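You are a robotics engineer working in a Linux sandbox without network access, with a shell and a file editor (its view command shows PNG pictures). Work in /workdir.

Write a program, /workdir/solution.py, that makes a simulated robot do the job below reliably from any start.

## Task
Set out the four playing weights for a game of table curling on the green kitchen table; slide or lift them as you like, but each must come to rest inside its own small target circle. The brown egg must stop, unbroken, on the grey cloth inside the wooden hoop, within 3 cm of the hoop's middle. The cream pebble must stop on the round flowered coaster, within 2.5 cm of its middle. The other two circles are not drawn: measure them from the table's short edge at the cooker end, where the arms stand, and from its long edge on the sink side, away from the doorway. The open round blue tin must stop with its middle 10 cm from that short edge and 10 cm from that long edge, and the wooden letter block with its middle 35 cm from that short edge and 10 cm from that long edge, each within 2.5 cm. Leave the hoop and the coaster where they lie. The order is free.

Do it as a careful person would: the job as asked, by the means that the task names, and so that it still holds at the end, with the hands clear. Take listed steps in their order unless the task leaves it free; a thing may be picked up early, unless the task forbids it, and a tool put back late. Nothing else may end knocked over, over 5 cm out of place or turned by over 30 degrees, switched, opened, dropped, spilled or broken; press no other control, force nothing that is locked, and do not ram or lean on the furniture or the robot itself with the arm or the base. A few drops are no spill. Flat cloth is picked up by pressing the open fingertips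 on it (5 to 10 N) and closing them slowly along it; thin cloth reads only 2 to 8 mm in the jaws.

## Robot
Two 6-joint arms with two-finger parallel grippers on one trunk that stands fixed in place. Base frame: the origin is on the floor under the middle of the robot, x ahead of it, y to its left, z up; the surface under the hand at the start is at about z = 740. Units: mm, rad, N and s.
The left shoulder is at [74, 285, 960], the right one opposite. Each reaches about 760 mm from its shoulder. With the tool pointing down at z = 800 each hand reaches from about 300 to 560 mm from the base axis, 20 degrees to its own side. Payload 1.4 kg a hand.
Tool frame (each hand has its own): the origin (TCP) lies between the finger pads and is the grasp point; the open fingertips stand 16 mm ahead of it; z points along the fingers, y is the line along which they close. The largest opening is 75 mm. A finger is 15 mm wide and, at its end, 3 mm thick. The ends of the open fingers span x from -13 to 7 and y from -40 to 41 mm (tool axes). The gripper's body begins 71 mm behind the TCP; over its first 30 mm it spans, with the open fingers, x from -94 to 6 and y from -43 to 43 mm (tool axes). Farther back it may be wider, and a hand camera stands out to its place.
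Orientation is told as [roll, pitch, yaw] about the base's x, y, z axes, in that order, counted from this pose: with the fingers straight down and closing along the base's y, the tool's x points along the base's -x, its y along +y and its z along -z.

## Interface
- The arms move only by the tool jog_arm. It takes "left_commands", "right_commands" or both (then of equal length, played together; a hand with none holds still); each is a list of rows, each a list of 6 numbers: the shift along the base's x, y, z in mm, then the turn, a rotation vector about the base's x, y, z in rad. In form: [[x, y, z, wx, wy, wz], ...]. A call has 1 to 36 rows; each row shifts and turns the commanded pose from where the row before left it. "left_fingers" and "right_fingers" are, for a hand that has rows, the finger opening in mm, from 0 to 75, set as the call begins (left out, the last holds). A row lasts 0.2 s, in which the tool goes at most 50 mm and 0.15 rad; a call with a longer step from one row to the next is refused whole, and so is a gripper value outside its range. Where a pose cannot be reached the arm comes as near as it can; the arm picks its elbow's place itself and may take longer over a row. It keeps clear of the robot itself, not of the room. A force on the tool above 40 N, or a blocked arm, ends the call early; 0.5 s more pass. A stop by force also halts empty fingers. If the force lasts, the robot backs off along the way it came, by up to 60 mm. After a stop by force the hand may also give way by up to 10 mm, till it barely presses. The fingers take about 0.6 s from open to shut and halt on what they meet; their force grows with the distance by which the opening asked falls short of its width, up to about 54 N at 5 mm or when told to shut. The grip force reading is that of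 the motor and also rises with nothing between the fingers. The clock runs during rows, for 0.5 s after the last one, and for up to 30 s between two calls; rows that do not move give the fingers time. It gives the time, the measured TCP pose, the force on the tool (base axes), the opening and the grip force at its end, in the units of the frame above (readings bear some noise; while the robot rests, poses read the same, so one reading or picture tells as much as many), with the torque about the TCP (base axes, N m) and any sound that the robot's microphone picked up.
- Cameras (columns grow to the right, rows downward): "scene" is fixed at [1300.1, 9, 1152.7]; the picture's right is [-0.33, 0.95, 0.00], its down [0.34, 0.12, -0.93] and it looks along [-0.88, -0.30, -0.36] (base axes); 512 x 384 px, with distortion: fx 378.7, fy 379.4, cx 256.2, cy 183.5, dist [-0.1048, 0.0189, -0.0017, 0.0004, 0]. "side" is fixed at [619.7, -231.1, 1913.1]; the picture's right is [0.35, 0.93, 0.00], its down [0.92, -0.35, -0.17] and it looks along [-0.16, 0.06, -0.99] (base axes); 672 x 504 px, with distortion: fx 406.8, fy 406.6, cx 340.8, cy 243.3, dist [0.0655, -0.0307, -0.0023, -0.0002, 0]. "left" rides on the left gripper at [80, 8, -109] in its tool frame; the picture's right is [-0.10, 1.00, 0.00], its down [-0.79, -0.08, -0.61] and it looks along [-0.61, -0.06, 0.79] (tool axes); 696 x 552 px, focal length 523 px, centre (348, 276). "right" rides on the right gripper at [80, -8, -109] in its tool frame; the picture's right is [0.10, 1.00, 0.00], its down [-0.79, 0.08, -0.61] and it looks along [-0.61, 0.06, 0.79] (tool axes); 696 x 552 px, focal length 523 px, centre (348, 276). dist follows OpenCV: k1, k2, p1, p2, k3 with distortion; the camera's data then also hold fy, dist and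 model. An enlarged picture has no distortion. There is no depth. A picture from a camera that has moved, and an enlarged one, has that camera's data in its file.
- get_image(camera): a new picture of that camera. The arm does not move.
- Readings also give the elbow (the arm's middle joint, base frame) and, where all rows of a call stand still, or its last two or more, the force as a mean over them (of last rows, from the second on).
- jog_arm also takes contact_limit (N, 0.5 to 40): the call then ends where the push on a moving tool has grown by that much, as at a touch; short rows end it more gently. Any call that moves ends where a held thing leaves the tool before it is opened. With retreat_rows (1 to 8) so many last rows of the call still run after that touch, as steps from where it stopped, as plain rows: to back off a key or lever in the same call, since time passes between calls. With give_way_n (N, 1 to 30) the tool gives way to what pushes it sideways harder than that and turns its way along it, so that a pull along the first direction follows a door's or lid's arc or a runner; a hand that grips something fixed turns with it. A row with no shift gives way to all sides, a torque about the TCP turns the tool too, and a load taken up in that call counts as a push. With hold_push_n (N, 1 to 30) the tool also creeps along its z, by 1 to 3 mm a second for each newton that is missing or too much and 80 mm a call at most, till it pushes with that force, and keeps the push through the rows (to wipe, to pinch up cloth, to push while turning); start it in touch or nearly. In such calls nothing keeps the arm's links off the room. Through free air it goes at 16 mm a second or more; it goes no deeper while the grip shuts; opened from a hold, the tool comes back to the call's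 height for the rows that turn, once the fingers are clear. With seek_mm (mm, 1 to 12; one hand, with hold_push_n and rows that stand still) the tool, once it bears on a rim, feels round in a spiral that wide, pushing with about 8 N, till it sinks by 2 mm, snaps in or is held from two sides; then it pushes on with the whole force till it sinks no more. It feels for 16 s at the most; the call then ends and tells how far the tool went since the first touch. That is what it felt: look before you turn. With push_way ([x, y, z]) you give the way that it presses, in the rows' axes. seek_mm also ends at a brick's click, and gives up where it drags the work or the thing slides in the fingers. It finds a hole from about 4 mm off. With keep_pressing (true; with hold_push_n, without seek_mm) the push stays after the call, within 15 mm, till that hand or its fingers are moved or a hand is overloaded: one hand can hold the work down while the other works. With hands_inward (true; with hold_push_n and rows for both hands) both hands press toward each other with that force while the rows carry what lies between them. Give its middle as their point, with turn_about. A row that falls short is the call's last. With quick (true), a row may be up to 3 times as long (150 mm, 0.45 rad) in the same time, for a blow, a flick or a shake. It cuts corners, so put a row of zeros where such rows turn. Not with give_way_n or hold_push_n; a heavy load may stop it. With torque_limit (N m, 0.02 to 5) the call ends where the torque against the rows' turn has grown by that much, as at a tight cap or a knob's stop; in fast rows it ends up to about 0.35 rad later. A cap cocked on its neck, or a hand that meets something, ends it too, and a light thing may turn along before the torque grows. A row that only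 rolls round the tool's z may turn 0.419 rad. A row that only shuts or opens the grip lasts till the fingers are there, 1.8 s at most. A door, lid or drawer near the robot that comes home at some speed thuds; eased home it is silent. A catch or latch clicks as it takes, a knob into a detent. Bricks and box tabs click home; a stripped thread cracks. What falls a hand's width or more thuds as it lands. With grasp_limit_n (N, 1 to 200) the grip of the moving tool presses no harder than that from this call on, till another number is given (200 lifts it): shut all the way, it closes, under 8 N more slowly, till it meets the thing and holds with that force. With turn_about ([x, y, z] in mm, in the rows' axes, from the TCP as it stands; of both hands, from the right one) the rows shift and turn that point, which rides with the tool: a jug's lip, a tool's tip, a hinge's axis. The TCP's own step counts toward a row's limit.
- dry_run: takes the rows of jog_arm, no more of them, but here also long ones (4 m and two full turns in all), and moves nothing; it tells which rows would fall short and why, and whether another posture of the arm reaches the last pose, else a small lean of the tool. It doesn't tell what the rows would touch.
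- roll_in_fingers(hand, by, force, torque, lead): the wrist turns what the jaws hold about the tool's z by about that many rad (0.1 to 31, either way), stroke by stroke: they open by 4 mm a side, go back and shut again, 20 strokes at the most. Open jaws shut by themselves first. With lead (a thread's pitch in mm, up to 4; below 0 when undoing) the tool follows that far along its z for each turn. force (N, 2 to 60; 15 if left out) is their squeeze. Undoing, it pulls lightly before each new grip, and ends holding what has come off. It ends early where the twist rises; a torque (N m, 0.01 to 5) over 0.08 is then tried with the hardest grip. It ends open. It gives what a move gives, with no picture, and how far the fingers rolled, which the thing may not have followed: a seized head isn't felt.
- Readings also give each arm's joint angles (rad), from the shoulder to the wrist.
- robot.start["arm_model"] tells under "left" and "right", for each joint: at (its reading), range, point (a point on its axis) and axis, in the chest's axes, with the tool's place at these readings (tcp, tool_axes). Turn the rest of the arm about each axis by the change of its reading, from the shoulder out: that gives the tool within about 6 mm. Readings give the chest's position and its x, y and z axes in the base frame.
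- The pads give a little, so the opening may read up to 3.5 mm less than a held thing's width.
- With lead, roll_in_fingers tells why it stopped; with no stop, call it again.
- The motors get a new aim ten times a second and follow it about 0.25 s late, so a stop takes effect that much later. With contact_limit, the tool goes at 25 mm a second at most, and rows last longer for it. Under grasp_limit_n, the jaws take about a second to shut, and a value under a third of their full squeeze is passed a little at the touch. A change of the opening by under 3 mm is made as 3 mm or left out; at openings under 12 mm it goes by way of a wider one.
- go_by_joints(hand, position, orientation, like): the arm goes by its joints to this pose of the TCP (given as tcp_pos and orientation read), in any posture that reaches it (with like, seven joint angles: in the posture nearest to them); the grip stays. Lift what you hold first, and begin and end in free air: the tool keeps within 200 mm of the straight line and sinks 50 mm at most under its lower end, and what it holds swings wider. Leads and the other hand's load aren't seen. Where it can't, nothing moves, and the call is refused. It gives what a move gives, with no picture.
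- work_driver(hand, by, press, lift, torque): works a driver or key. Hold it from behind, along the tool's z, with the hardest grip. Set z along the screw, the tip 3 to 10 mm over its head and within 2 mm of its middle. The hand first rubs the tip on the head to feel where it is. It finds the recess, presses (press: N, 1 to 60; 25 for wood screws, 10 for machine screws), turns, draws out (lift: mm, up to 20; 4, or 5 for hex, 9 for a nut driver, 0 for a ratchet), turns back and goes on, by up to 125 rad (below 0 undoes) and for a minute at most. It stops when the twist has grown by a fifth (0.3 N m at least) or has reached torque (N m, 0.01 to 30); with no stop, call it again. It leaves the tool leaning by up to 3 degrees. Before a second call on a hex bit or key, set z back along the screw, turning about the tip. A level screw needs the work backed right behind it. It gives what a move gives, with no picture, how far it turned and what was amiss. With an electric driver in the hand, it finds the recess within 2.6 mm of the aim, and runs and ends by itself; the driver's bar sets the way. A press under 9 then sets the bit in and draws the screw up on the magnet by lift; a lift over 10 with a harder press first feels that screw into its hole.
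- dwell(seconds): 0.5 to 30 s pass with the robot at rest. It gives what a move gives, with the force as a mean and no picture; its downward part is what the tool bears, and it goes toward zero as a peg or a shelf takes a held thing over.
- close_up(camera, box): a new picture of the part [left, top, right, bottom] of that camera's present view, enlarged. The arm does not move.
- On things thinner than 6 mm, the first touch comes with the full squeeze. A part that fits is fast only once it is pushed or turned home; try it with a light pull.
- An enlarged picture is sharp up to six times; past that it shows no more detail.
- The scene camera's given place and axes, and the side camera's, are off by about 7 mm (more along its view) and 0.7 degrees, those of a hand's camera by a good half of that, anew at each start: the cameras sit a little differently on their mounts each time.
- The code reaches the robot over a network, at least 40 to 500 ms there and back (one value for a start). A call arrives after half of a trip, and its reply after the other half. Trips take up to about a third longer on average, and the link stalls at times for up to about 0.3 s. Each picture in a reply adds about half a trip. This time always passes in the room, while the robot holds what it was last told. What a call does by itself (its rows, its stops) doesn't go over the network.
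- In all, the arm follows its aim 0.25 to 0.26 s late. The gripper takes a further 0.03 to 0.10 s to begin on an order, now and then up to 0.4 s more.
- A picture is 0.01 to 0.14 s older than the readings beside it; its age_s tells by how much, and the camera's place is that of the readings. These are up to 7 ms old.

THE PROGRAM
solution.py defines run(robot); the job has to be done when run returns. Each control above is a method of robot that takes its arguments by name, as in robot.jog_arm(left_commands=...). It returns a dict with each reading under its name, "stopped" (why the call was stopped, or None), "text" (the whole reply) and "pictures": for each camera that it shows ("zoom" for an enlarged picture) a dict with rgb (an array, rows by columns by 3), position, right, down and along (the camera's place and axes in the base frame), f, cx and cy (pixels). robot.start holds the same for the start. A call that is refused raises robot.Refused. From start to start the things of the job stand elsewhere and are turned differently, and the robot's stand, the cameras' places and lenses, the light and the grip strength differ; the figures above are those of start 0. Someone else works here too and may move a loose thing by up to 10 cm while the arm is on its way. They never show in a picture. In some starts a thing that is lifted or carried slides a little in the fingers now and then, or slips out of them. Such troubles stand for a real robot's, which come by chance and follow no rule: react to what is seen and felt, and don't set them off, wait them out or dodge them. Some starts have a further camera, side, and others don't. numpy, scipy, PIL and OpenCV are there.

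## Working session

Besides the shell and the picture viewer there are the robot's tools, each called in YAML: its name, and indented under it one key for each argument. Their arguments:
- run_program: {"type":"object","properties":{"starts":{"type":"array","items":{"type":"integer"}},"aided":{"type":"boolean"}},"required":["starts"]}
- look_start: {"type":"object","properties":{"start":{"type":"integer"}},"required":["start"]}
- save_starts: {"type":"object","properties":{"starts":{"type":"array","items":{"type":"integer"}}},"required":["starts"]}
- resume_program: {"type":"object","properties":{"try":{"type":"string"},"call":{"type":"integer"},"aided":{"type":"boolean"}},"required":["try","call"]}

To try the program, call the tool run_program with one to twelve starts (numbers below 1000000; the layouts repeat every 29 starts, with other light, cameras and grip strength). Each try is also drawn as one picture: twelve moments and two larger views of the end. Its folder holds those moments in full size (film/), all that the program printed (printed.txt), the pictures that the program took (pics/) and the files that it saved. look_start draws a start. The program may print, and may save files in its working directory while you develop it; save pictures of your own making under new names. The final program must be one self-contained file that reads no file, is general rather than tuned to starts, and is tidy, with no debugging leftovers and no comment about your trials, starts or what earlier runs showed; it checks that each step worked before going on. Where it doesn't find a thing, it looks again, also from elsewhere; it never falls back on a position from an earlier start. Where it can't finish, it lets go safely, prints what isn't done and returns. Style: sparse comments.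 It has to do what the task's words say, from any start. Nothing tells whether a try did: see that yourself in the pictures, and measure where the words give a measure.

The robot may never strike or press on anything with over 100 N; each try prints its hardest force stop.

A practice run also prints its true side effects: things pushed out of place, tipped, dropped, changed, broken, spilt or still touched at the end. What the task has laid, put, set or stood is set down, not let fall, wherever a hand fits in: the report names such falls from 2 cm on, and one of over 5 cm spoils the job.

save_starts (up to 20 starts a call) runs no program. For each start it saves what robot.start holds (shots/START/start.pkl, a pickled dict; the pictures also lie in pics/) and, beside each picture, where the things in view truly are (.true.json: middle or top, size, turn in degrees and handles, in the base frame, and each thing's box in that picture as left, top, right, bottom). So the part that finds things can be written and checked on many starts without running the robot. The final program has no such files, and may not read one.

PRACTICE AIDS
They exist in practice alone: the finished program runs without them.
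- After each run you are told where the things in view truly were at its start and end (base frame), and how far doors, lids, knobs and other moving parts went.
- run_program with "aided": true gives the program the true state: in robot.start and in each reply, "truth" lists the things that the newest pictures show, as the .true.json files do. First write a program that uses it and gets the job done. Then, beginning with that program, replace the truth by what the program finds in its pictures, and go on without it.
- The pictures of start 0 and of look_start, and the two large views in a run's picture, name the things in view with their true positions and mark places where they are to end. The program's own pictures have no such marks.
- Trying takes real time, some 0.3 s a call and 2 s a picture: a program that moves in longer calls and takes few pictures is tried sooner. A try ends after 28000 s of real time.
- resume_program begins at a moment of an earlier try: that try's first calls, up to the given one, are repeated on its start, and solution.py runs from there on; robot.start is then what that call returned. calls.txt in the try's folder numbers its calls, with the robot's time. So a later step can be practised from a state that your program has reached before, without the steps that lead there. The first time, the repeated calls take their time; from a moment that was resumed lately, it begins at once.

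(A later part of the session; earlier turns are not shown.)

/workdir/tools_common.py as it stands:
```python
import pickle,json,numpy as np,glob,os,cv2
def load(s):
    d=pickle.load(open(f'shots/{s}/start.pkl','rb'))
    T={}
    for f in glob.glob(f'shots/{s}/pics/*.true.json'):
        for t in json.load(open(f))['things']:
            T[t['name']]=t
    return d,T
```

View /workdir/pics/m_scene_0.png

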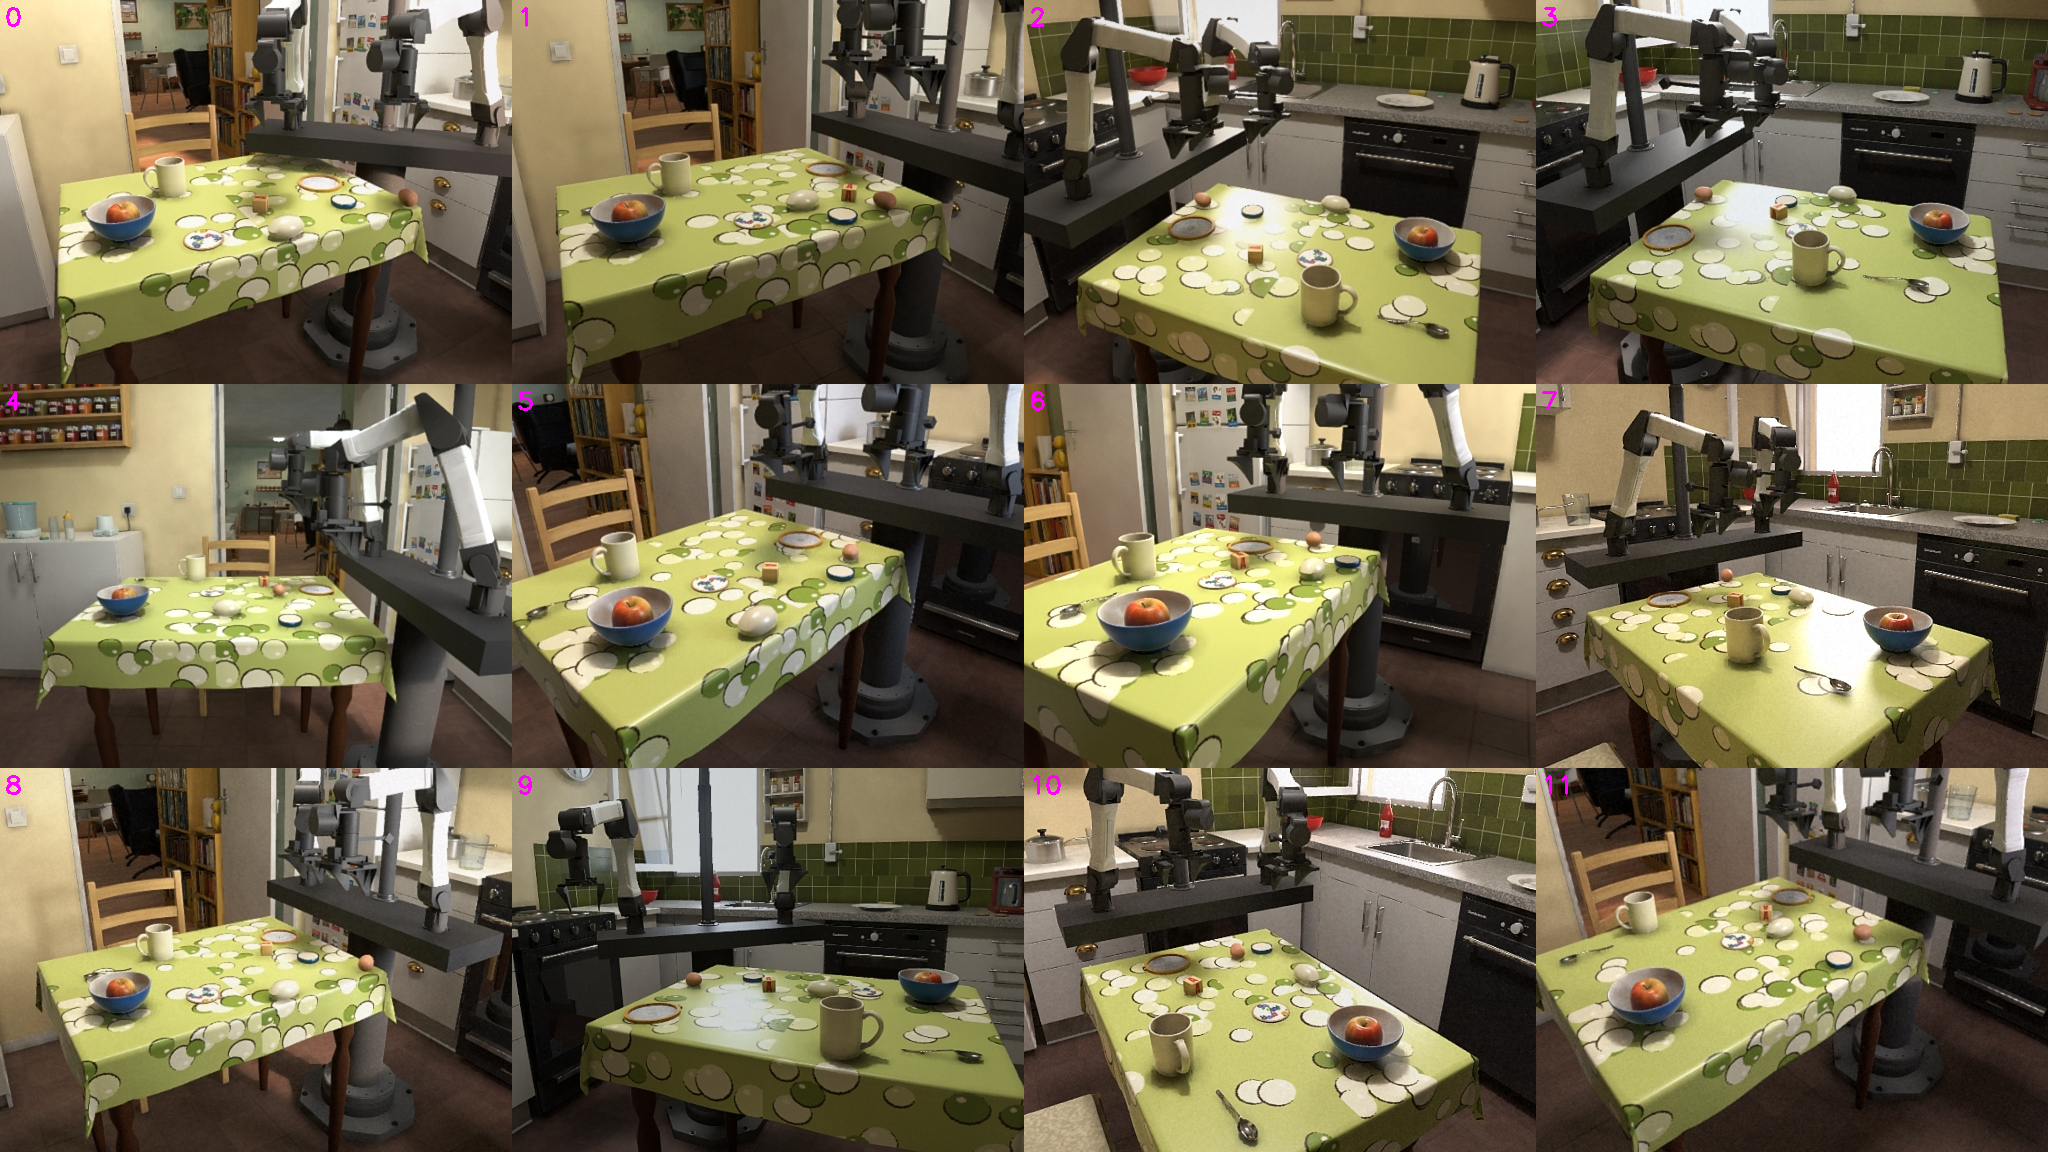

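View /workdir/pics/m_side_0.png

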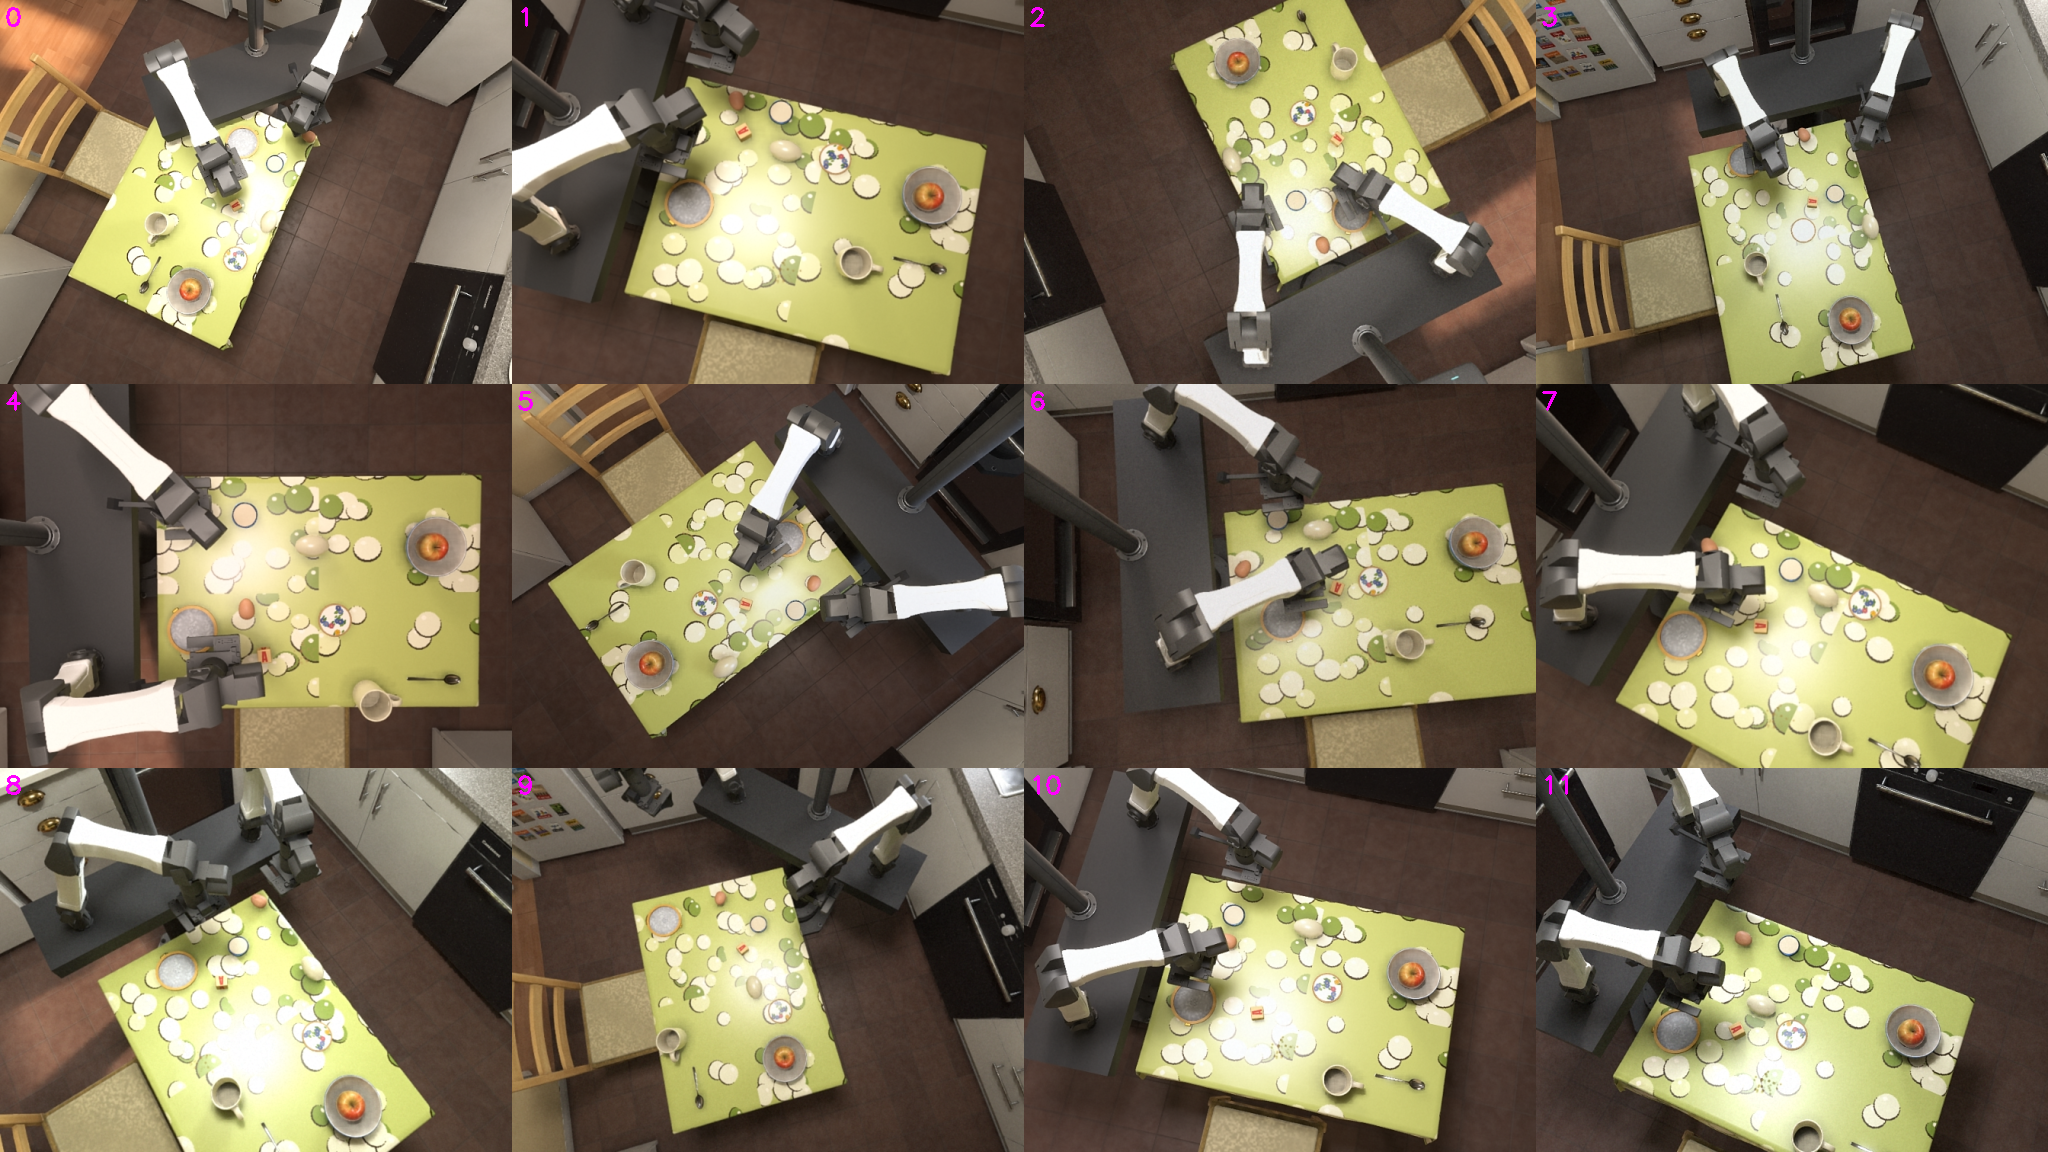

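View /workdir/pics/m_scene_12.png

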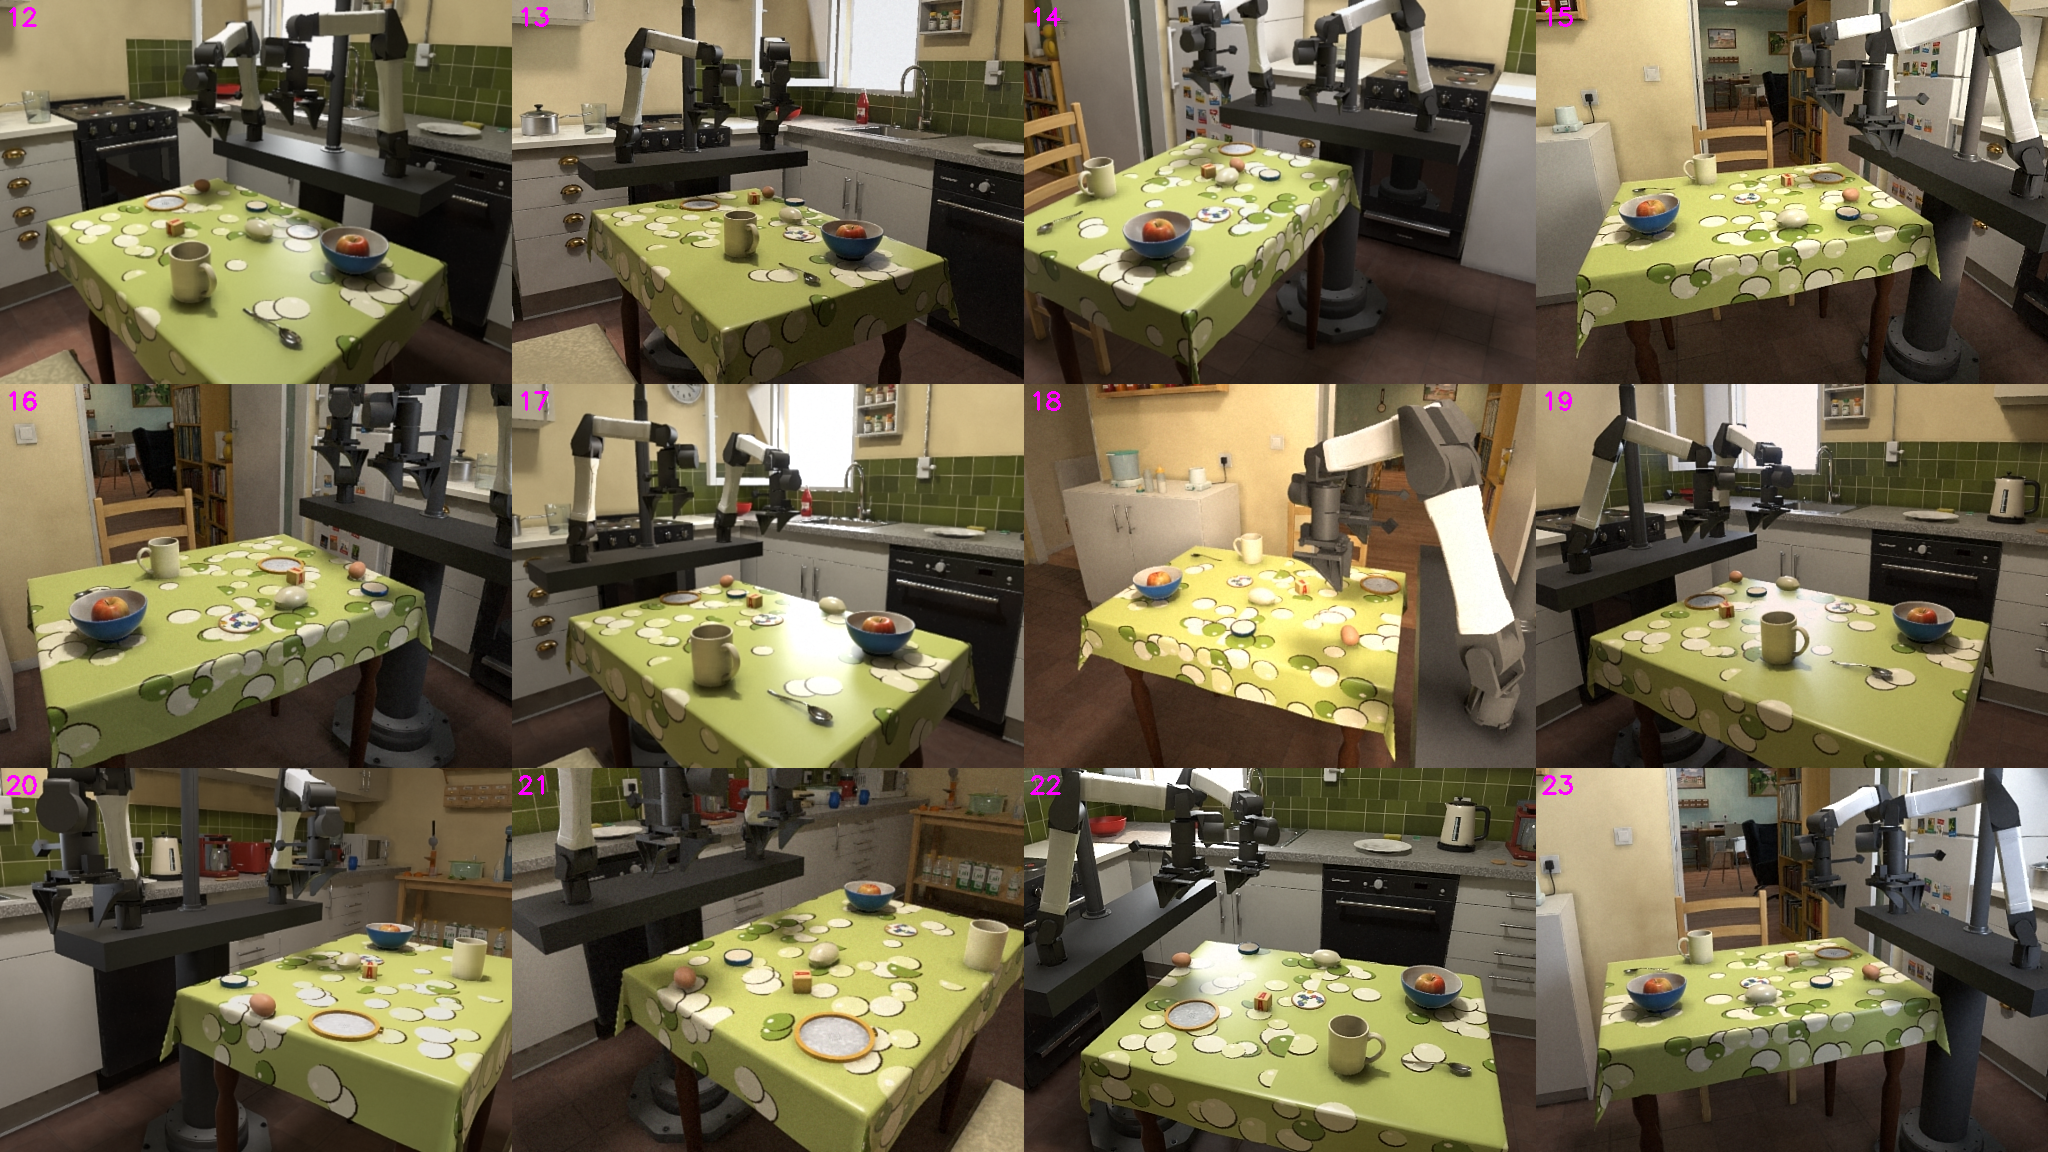

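View /workdir/pics/m_right_0.png

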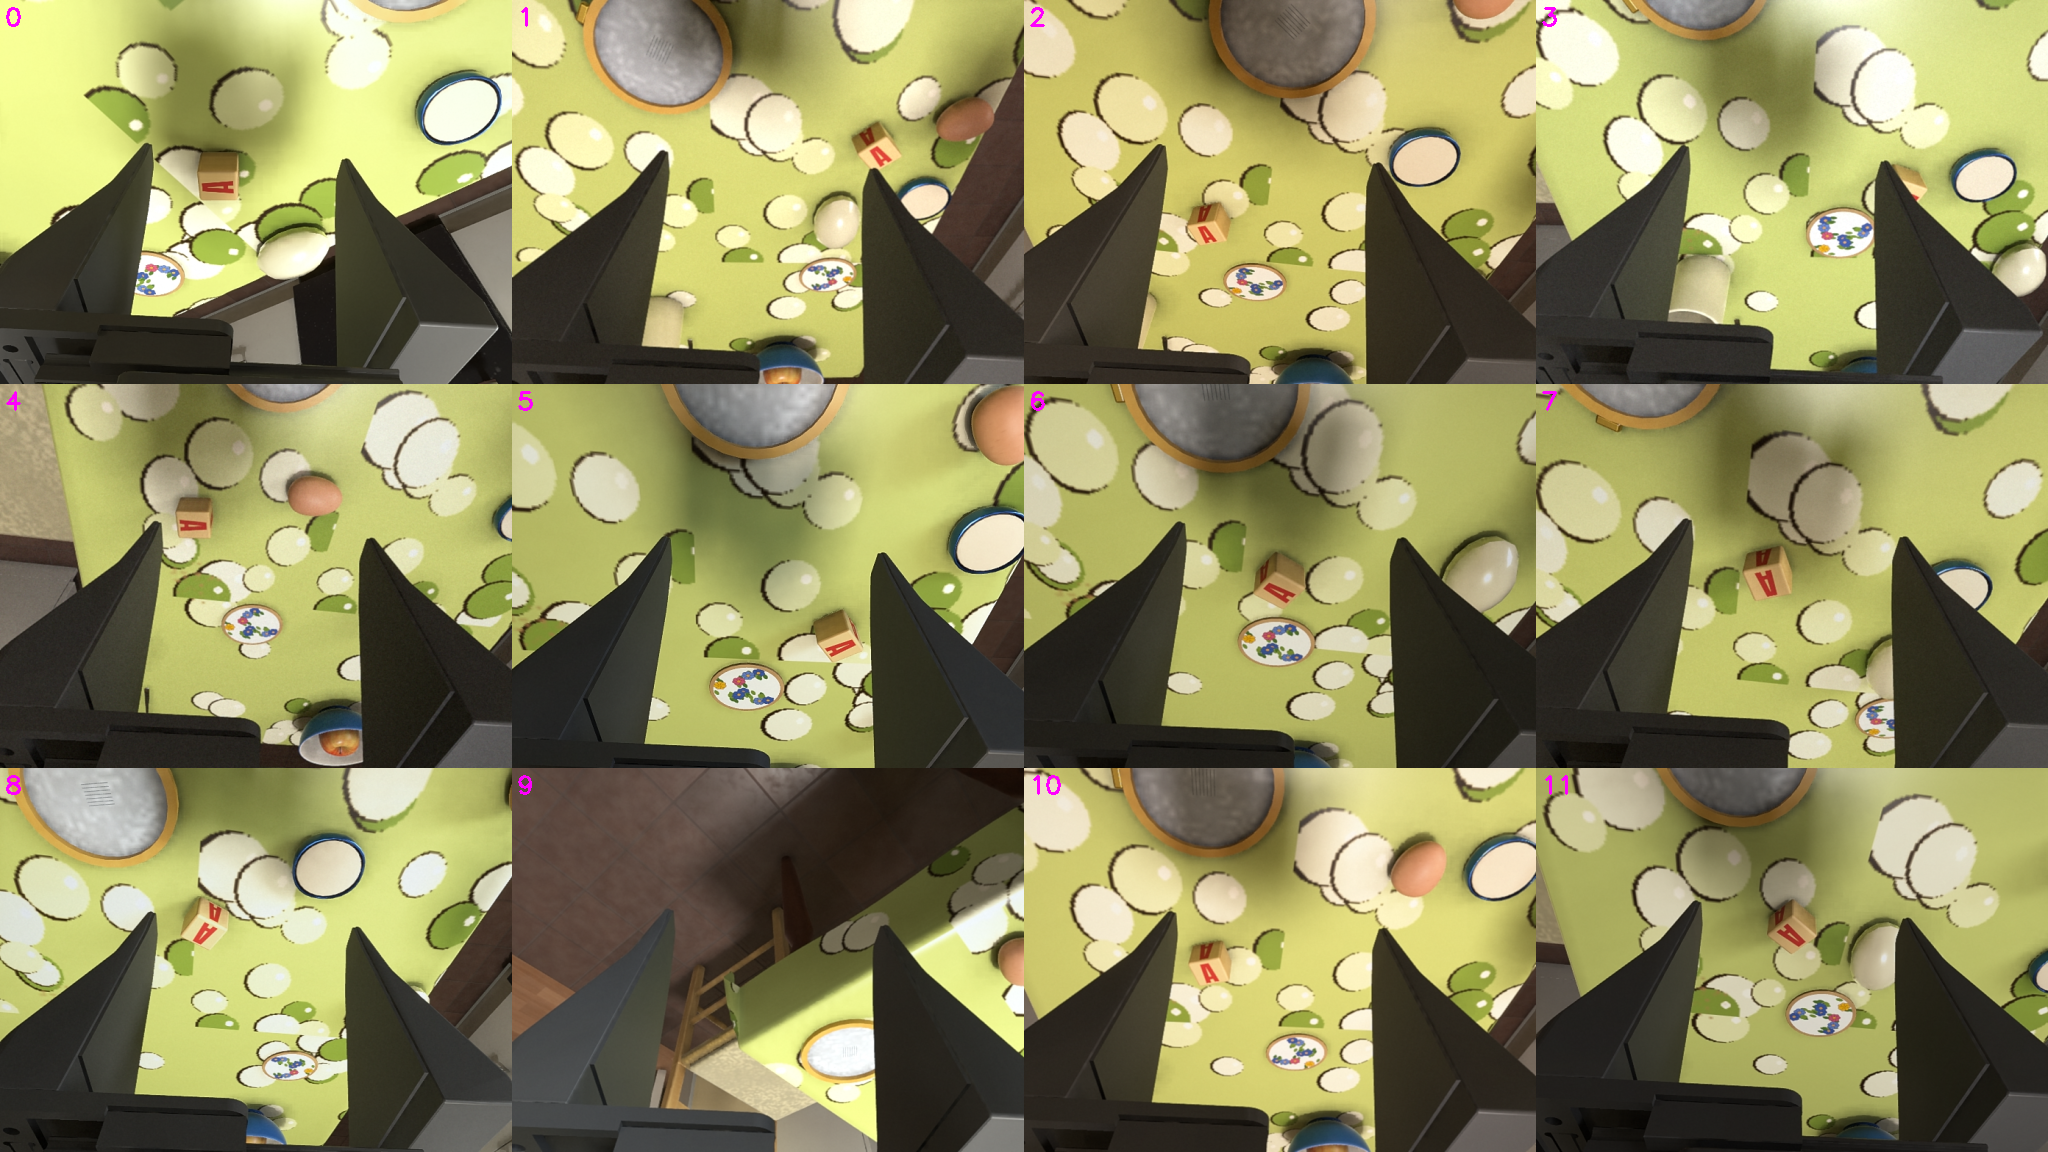

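View /workdir/pics/m_side_12.png

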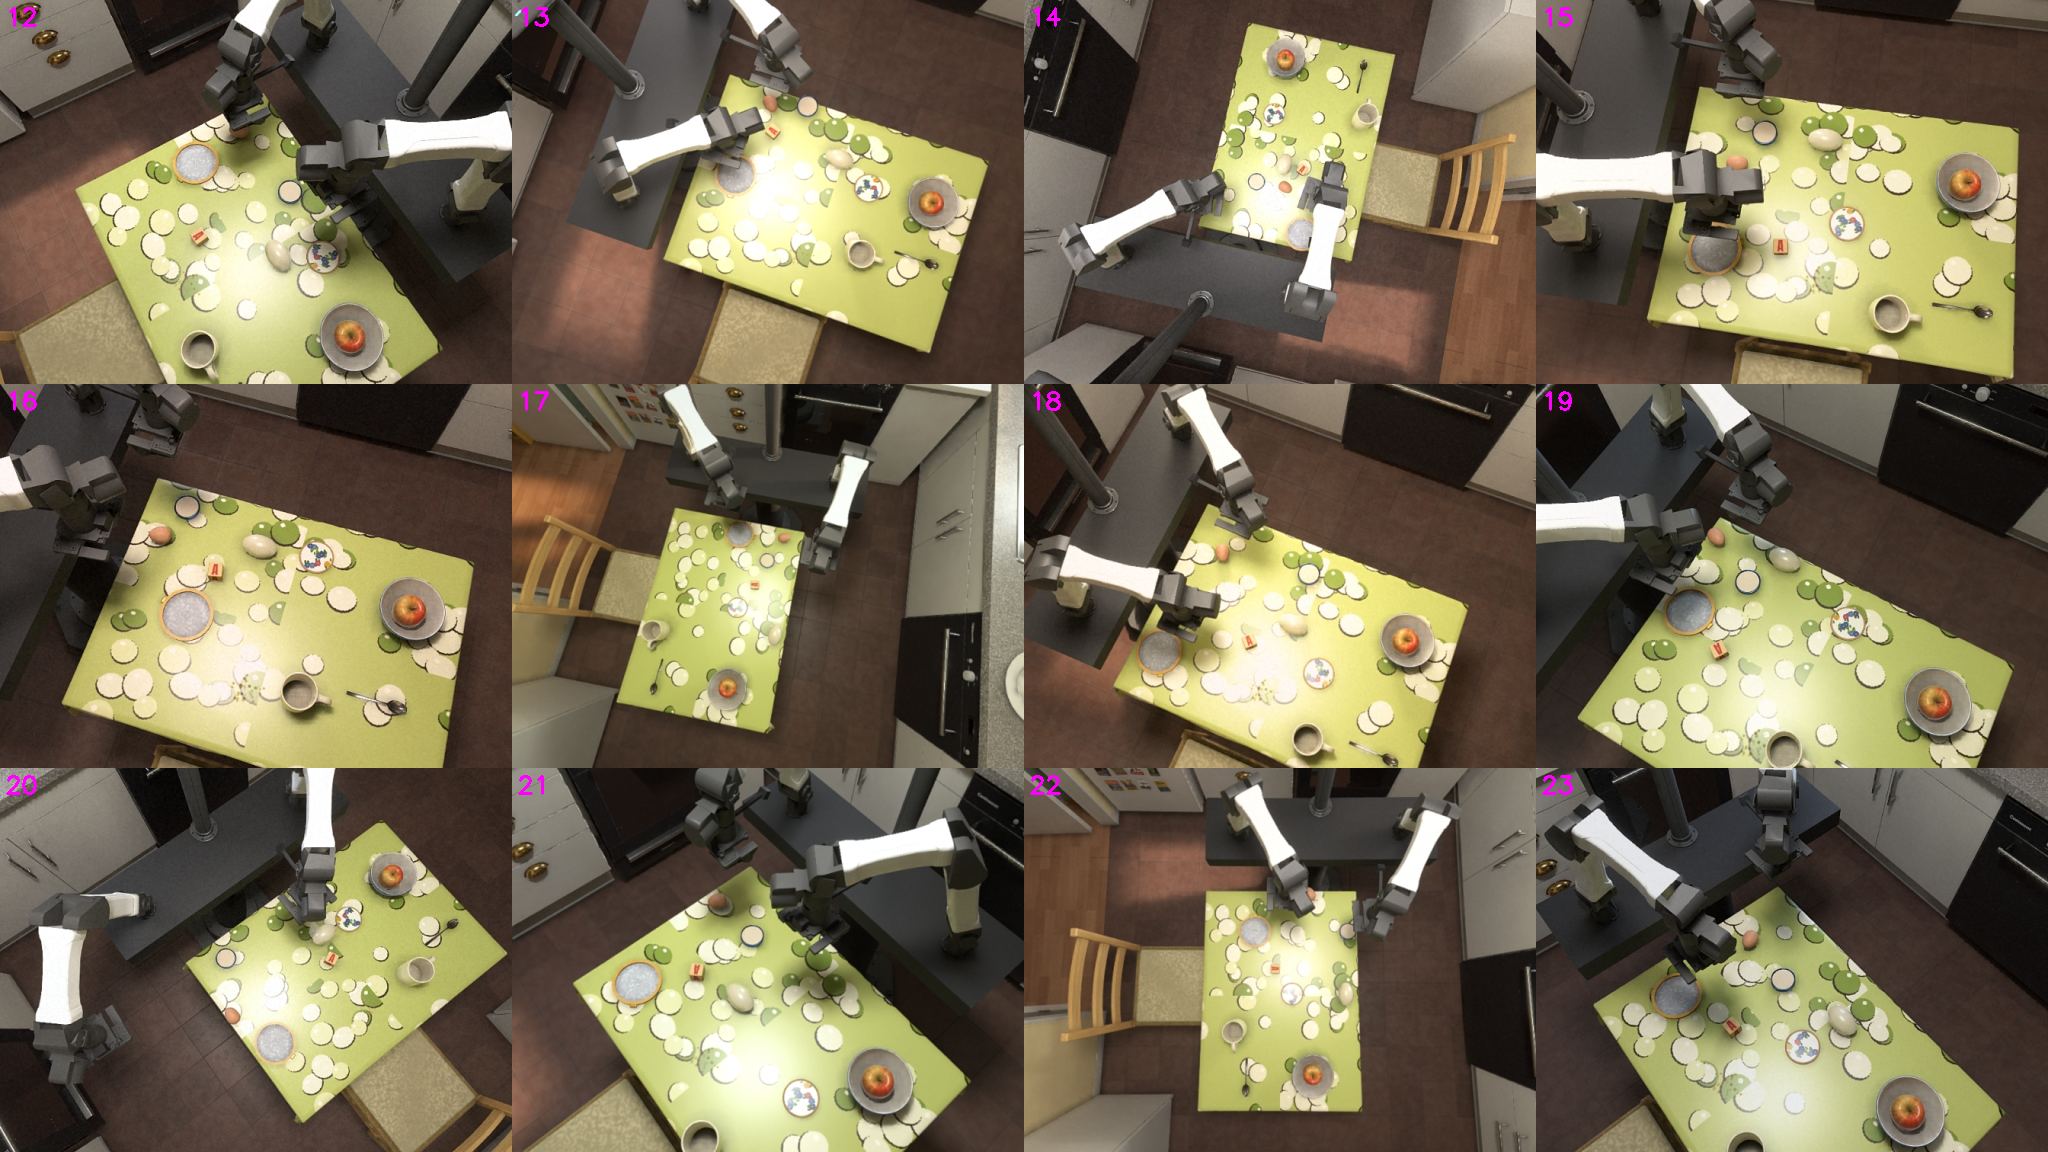

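```bash
cd /workdir; cat >> tools_common.py <<'E'
def proj(p,P):
    R=np.array([p['right'],p['down'],p['along']],float)
    q=(P-np.array(p['position']))@R.T
    x=q[...,0]/q[...,2]; y=q[...,1]/q[...,2]
    if 'dist' in p:
        k1,k2,p1,p2,k3=p['dist']; r2=x*x+y*y
        g=1+k1*r2+k2*r2*r2+k3*r2**3
        x,y=x*g+2*p1*x*y+p2*(r2+2*x*x), y*g+p1*(r2+2*y*y)+2*p2*x*y
    u=p['f']*x+p['cx']; v=p.get('fy',p['f'])*y+p['cy']
    u=np.where(q[...,2]>0,u,-1e4)
    return np.stack([u,v],-1)
def tabframe(T):
    t=T['kitchen table']; a=np.radians(t['yaw'])
    return np.array(t['top']),np.array([[np.cos(a),-np.sin(a),0],[np.sin(a),np.cos(a),0],[0,0,1]])
def ortho_t(p,T,res=1.0,ext=(520,400)):
    o,R=tabframe(T)
    xs=np.arange(-ext[0],ext[0],res); ys=np.arange(ext[1],-ext[1],-res)
    X,Y=np.meshgrid(xs,ys); P=np.stack([X,Y,0*X],-1)@R.T+o
    uv=proj(p,P).astype(np.float32)-0.5
    return cv2.remap(p['rgb'],uv[...,0],uv[...,1],cv2.INTER_LINEAR)
E
python3 -c "
from tools_common import *
ims=[]
for s in range(40):
    d,T=load(s)
    ims.append(ortho_t(d['pictures']['side'],T))
M=np.median(np.array(ims),0).astype(np.uint8)
for x in (-436,436): cv2.line(M,(520+x,0),(520+x,60),(255,0,0))
for y in (-320,320): cv2.line(M,(0,400-y),(60,400-y),(255,0,0))
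cv2.imwrite('pics/med.png',M[...,::-1])
for s in range(29):
    d,T=load(s); o,R=tabframe(T)
    out=f'{s:2d} yaw{T[\"kitchen table\"][\"yaw\"]:4.0f} '
    G={n.split()[-1]:np.array(T[n]['centre']) for n in T if 'centre' in T[n]}
    G['gT']=o+R@[-336,220,0]; G['gB']=o+R@[-86,220,0]
    for n in ['egg','hoop','pebble','coaster','polish','gT','block','gB']:
        c=G[n]; out+=f'{n[:4]} {np.hypot(c[0]-60,c[1]-300):3.0f}/{np.hypot(c[0]-60,c[1]+300):3.0f} '
    print(out)
"
```

```text
 0 yaw -45 egg 340/456 hoop 500/227 pebb 703/522 coas 878/595 poli 493/379 gT 411/390 bloc 709/411 gB 660/455 
 1 yaw   0 egg 323/548 hoop 505/282 pebb 517/581 coas 637/702 poli 441/625 gT 291/478 bloc 398/505 gB 512/637 
 2 yaw   0 egg 369/344 hoop 508/286 pebb 599/716 coas 764/631 poli 470/467 gT 325/435 bloc 705/490 gB 531/605 
 3 yaw   0 egg 401/290 hoop 640/209 pebb 605/680 coas 689/538 poli 519/508 gT 362/393 bloc 585/474 gB 555/576 
 4 yaw   0 egg 614/388 hoop 588/233 pebb 634/611 coas 802/613 poli 442/513 gT 325/435 bloc 741/418 gB 531/605 
 5 yaw   0 egg 394/432 hoop 522/293 pebb 716/771 coas 757/635 poli 452/527 gT 362/393 bloc 616/561 gB 555/576 
 6 yaw   0 egg 418/287 hoop 606/290 pebb 501/524 coas 720/580 poli 378/473 gT 362/393 bloc 644/468 gB 555/576 
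 7 yaw   0 egg 331/345 hoop 577/219 pebb 566/596 coas 656/708 poli 457/524 gT 325/435 bloc 573/425 gB 531/605 
 8 yaw   0 egg 198/544 hoop 498/289 pebb 479/706 coas 677/771 poli 362/463 gT 263/523 bloc 493/443 gB 496/671 
 9 yaw  45 egg 592/378 hoop 818/540 pebb 616/724 coas 618/825 poli 470/481 gT 405/359 bloc 567/575 gB 440/609 
10 yaw   0 egg 417/436 hoop 546/272 pebb 566/667 coas 719/667 poli 362/499 gT 291/478 bloc 649/454 gB 512/637 
11 yaw   0 egg 377/459 hoop 623/236 pebb 596/466 coas 710/562 poli 470/579 gT 325/435 bloc 648/408 gB 531/605 
12 yaw  90 egg 608/325 hoop 688/484 pebb 436/610 coas 319/601 poli 403/428 gT 578/284 bloc 638/641 gB 376/433 
13 yaw   0 egg 349/501 hoop 514/305 pebb 620/633 coas 749/714 poli 434/596 gT 325/435 bloc 427/462 gB 531/605 
14 yaw   0 egg 609/375 hoop 632/197 pebb 649/467 coas 747/678 poli 517/421 gT 362/393 bloc 699/446 gB 555/576 
15 yaw   0 egg 449/376 hoop 630/269 pebb 556/606 coas 740/595 poli 421/483 gT 325/435 bloc 691/429 gB 531/605 
16 yaw   0 egg 365/431 hoop 578/422 pebb 553/642 coas 685/773 poli 336/532 gT 332/504 bloc 527/515 gB 559/675 
17 yaw   0 egg 297/485 hoop 455/339 pebb 682/813 coas 668/651 poli 425/512 gT 332/504 bloc 545/584 gB 559/675 
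18 yaw   0 egg 380/408 hoop 661/215 pebb 671/572 coas 828/665 poli 573/634 gT 325/435 bloc 665/453 gB 531/605 
19 yaw   0 egg 271/495 hoop 455/359 pebb 432/631 coas 669/757 poli 425/520 gT 332/504 bloc 574/435 gB 559/675 
20 yaw  90 egg 716/415 hoop 775/573 pebb 427/568 coas 402/652 poli 551/276 gT 578/284 bloc 514/601 gB 376/433 
21 yaw  90 egg 653/350 hoop 827/676 pebb 555/583 coas 527/813 poli 524/394 gT 578/284 bloc 664/561 gB 376/433 
22 yaw   0 egg 391/337 hoop 657/355 pebb 636/729 coas 729/638 poli 399/551 gT 362/463 bloc 693/525 gB 577/646 
23 yaw   0 egg 411/367 hoop 631/254 pebb 656/666 coas 705/606 poli 521/482 gT 325/435 bloc 671/435 gB 531/605 
24 yaw   0 egg 326/422 hoop 580/367 pebb 513/617 coas 667/759 poli 376/502 gT 362/463 bloc 438/401 gB 577/646 
25 yaw  45 egg 225/534 hoop 447/495 pebb 386/766 coas 606/983 poli 295/684 gT 172/578 bloc 294/595 gB 367/807 
26 yaw   0 egg 481/427 hoop 574/245 pebb 584/591 coas 719/595 poli 437/531 gT 291/478 bloc 591/421 gB 512/637 
27 yaw   0 egg 438/341 hoop 562/294 pebb 523/457 coas 679/630 poli 410/473 gT 325/435 bloc 586/540 gB 531/605 
28 yaw   0 egg 236/477 hoop 568/367 pebb 619/761 coas 722/707 poli 337/427 gT 291/478 bloc 515/534 gB 512/637 
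```

View /workdir/pics/med.png

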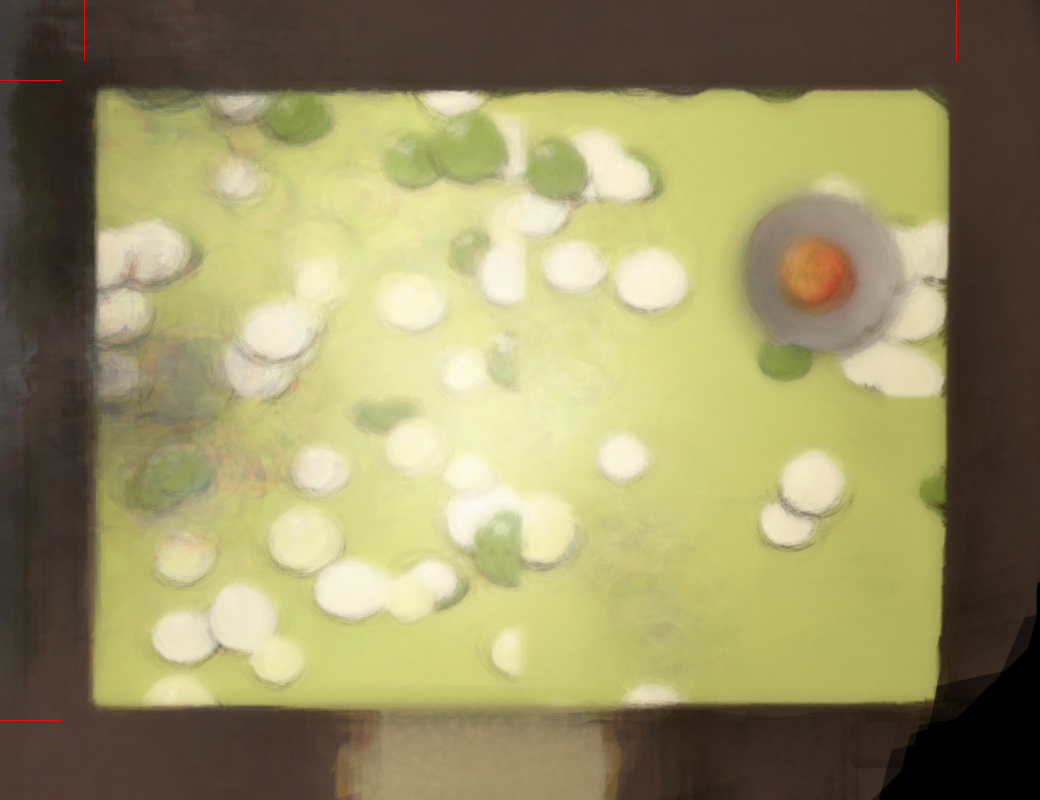

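save_starts:
  starts: [100,101,102,103,1004,1005,1006,20007,20008,20009,500010,500011,500012,900013,900014,900015,900016,900017,900018,999999]

```text
shots/100: start.pkl, pics/000_scene.true.json, pics/000_right.true.json, pics/000_left.true.json, pics/000_side.true.json
shots/101: start.pkl, pics/000_scene.true.json, pics/000_right.true.json, pics/000_left.true.json, pics/000_side.true.json
shots/102: start.pkl, pics/000_scene.true.json, pics/000_right.true.json, pics/000_left.true.json, pics/000_side.true.json
shots/103: start.pkl, pics/000_scene.true.json, pics/000_right.true.json, pics/000_left.true.json, pics/000_side.true.json
shots/1004: start.pkl, pics/000_scene.true.json, pics/000_right.true.json, pics/000_left.true.json, pics/000_side.true.json
shots/1005: start.pkl, pics/000_scene.true.json, pics/000_right.true.json, pics/000_left.true.json, pics/000_side.true.json
shots/1006: start.pkl, pics/000_scene.true.json, pics/000_right.true.json, pics/000_left.true.json, pics/000_side.true.json
shots/20007: start.pkl, pics/000_scene.true.json, pics/000_right.true.json, pics/000_left.true.json, pics/000_side.true.json
shots/20008: start.pkl, pics/000_scene.true.json, pics/000_right.true.json, pics/000_left.true.json, pics/000_side.true.json
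shots/20009: start.pkl, pics/000_scene.true.json, pics/000_right.true.json, pics/000_left.true.json, pics/000_side.true.json
shots/500010: start.pkl, pics/000_scene.true.json, pics/000_right.true.json, pics/000_left.true.json, pics/000_side.true.json
shots/500011: start.pkl, pics/000_scene.true.json, pics/000_right.true.json, pics/000_left.true.json, pics/000_side.true.json
shots/500012: start.pkl, pics/000_scene.true.json, pics/000_right.true.json, pics/000_left.true.json, pics/000_side.true.json
shots/900013: start.pkl, pics/000_scene.true.json, pics/000_right.true.json, pics/000_left.true.json, pics/000_side.true.json
shots/900014: start.pkl, pics/000_scene.true.json, pics/000_right.true.json, pics/000_left.true.json, pics/000_side.true.json
shots/900015: start.pkl, pics/000_scene.true.json, pics/000_right.true.json, pics/000_left.true.json, pics/000_side.true.json
shots/900016: start.pkl, pics/000_scene.true.json, pics/000_right.true.json, pics/000_left.true.json, pics/000_side.true.json
shots/900017: start.pkl, pics/000_scene.true.json, pics/000_right.true.json, pics/000_left.true.json, pics/000_side.true.json
shots/900018: start.pkl, pics/000_scene.true.json, pics/000_right.true.json, pics/000_left.true.json, pics/000_side.true.json
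shots/999999: start.pkl, pics/000_scene.true.json, pics/000_right.true.json, pics/000_left.true.json, pics/000_side.true.json
```

look_start:
  start: 8

```text
time: 0.0
left_tcp_pos: [317.3, 235.8, 1000.2]
left_orientation: [0.007, -0.002, 0.0]
left_ft_force: [0.1, 1.0, 0.1]
left_ft_torque: [0.01, 0.03, 0.0]
left_grip_width: 74.9
left_gripper_force: 0.0
left_joint angles: [0.213, 0.138, 0.0, 1.597, 1.407, 1.578, 0.213]
left_elbow: [115.1, 287.8, 1221.0]
right_tcp_pos: [270.3, -25.3, 973.9]
right_orientation: [-0.016, 0.003, 0.002]
right_ft_force: [-0.9, 0.3, -0.8]
right_ft_torque: [-0.01, -0.01, 0.02]
right_grip_width: 74.9
right_gripper_force: 0.0
right_joint angles: [0.827, 0.414, 0.0, 1.349, 1.395, 1.578, 0.826]
right_elbow: [145.0, -207.1, 1202.0]
chest position: [-0.1, -0.1, 960.0]
chest axes: [[1.0, 0.0, 0.0], [0.0, 1.0, 0.0], [0.0, 0.0, 1.0]]
pictures: runs/004_start8/pics/000_scene.png, runs/004_start8/pics/000_right.png, runs/004_start8/pics/000_left.png, runs/004_start8/pics/000_side.png
```

look_start:
  start: 21

```text
time: 0.0
left_tcp_pos: [321.4, 87.9, 964.4]
left_orientation: [-0.005, -0.003, -0.001]
left_ft_force: [-0.2, 0.3, -0.7]
left_ft_torque: [-0.02, -0.02, -0.01]
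left_grip_width: 74.9
left_gripper_force: 0.1
left_joint angles: [0.606, 0.382, 0.0, 1.429, 1.325, 1.567, 0.604]
left_elbow: [157.0, 232.8, 1205.0]
right_tcp_pos: [329.7, -216.6, 966.1]
right_orientation: [0.007, -0.003, -0.002]
right_ft_force: [-1.1, 0.7, -0.4]
right_ft_torque: [0.01, 0.02, 0.01]
right_grip_width: 74.9
right_gripper_force: 0.0
right_joint angles: [0.257, 0.195, 0.0, 1.663, 1.278, 1.566, 0.257]
right_elbow: [129.0, -282.2, 1219.0]
chest position: [0.1, 0.0, 960.2]
chest axes: [[1.0, 0.0, 0.0], [0.0, 1.0, 0.0], [0.0, 0.0, 1.0]]
pictures: runs/005_start21/pics/000_scene.png, runs/005_start21/pics/000_right.png, runs/005_start21/pics/000_left.png, runs/005_start21/pics/000_side.png
```

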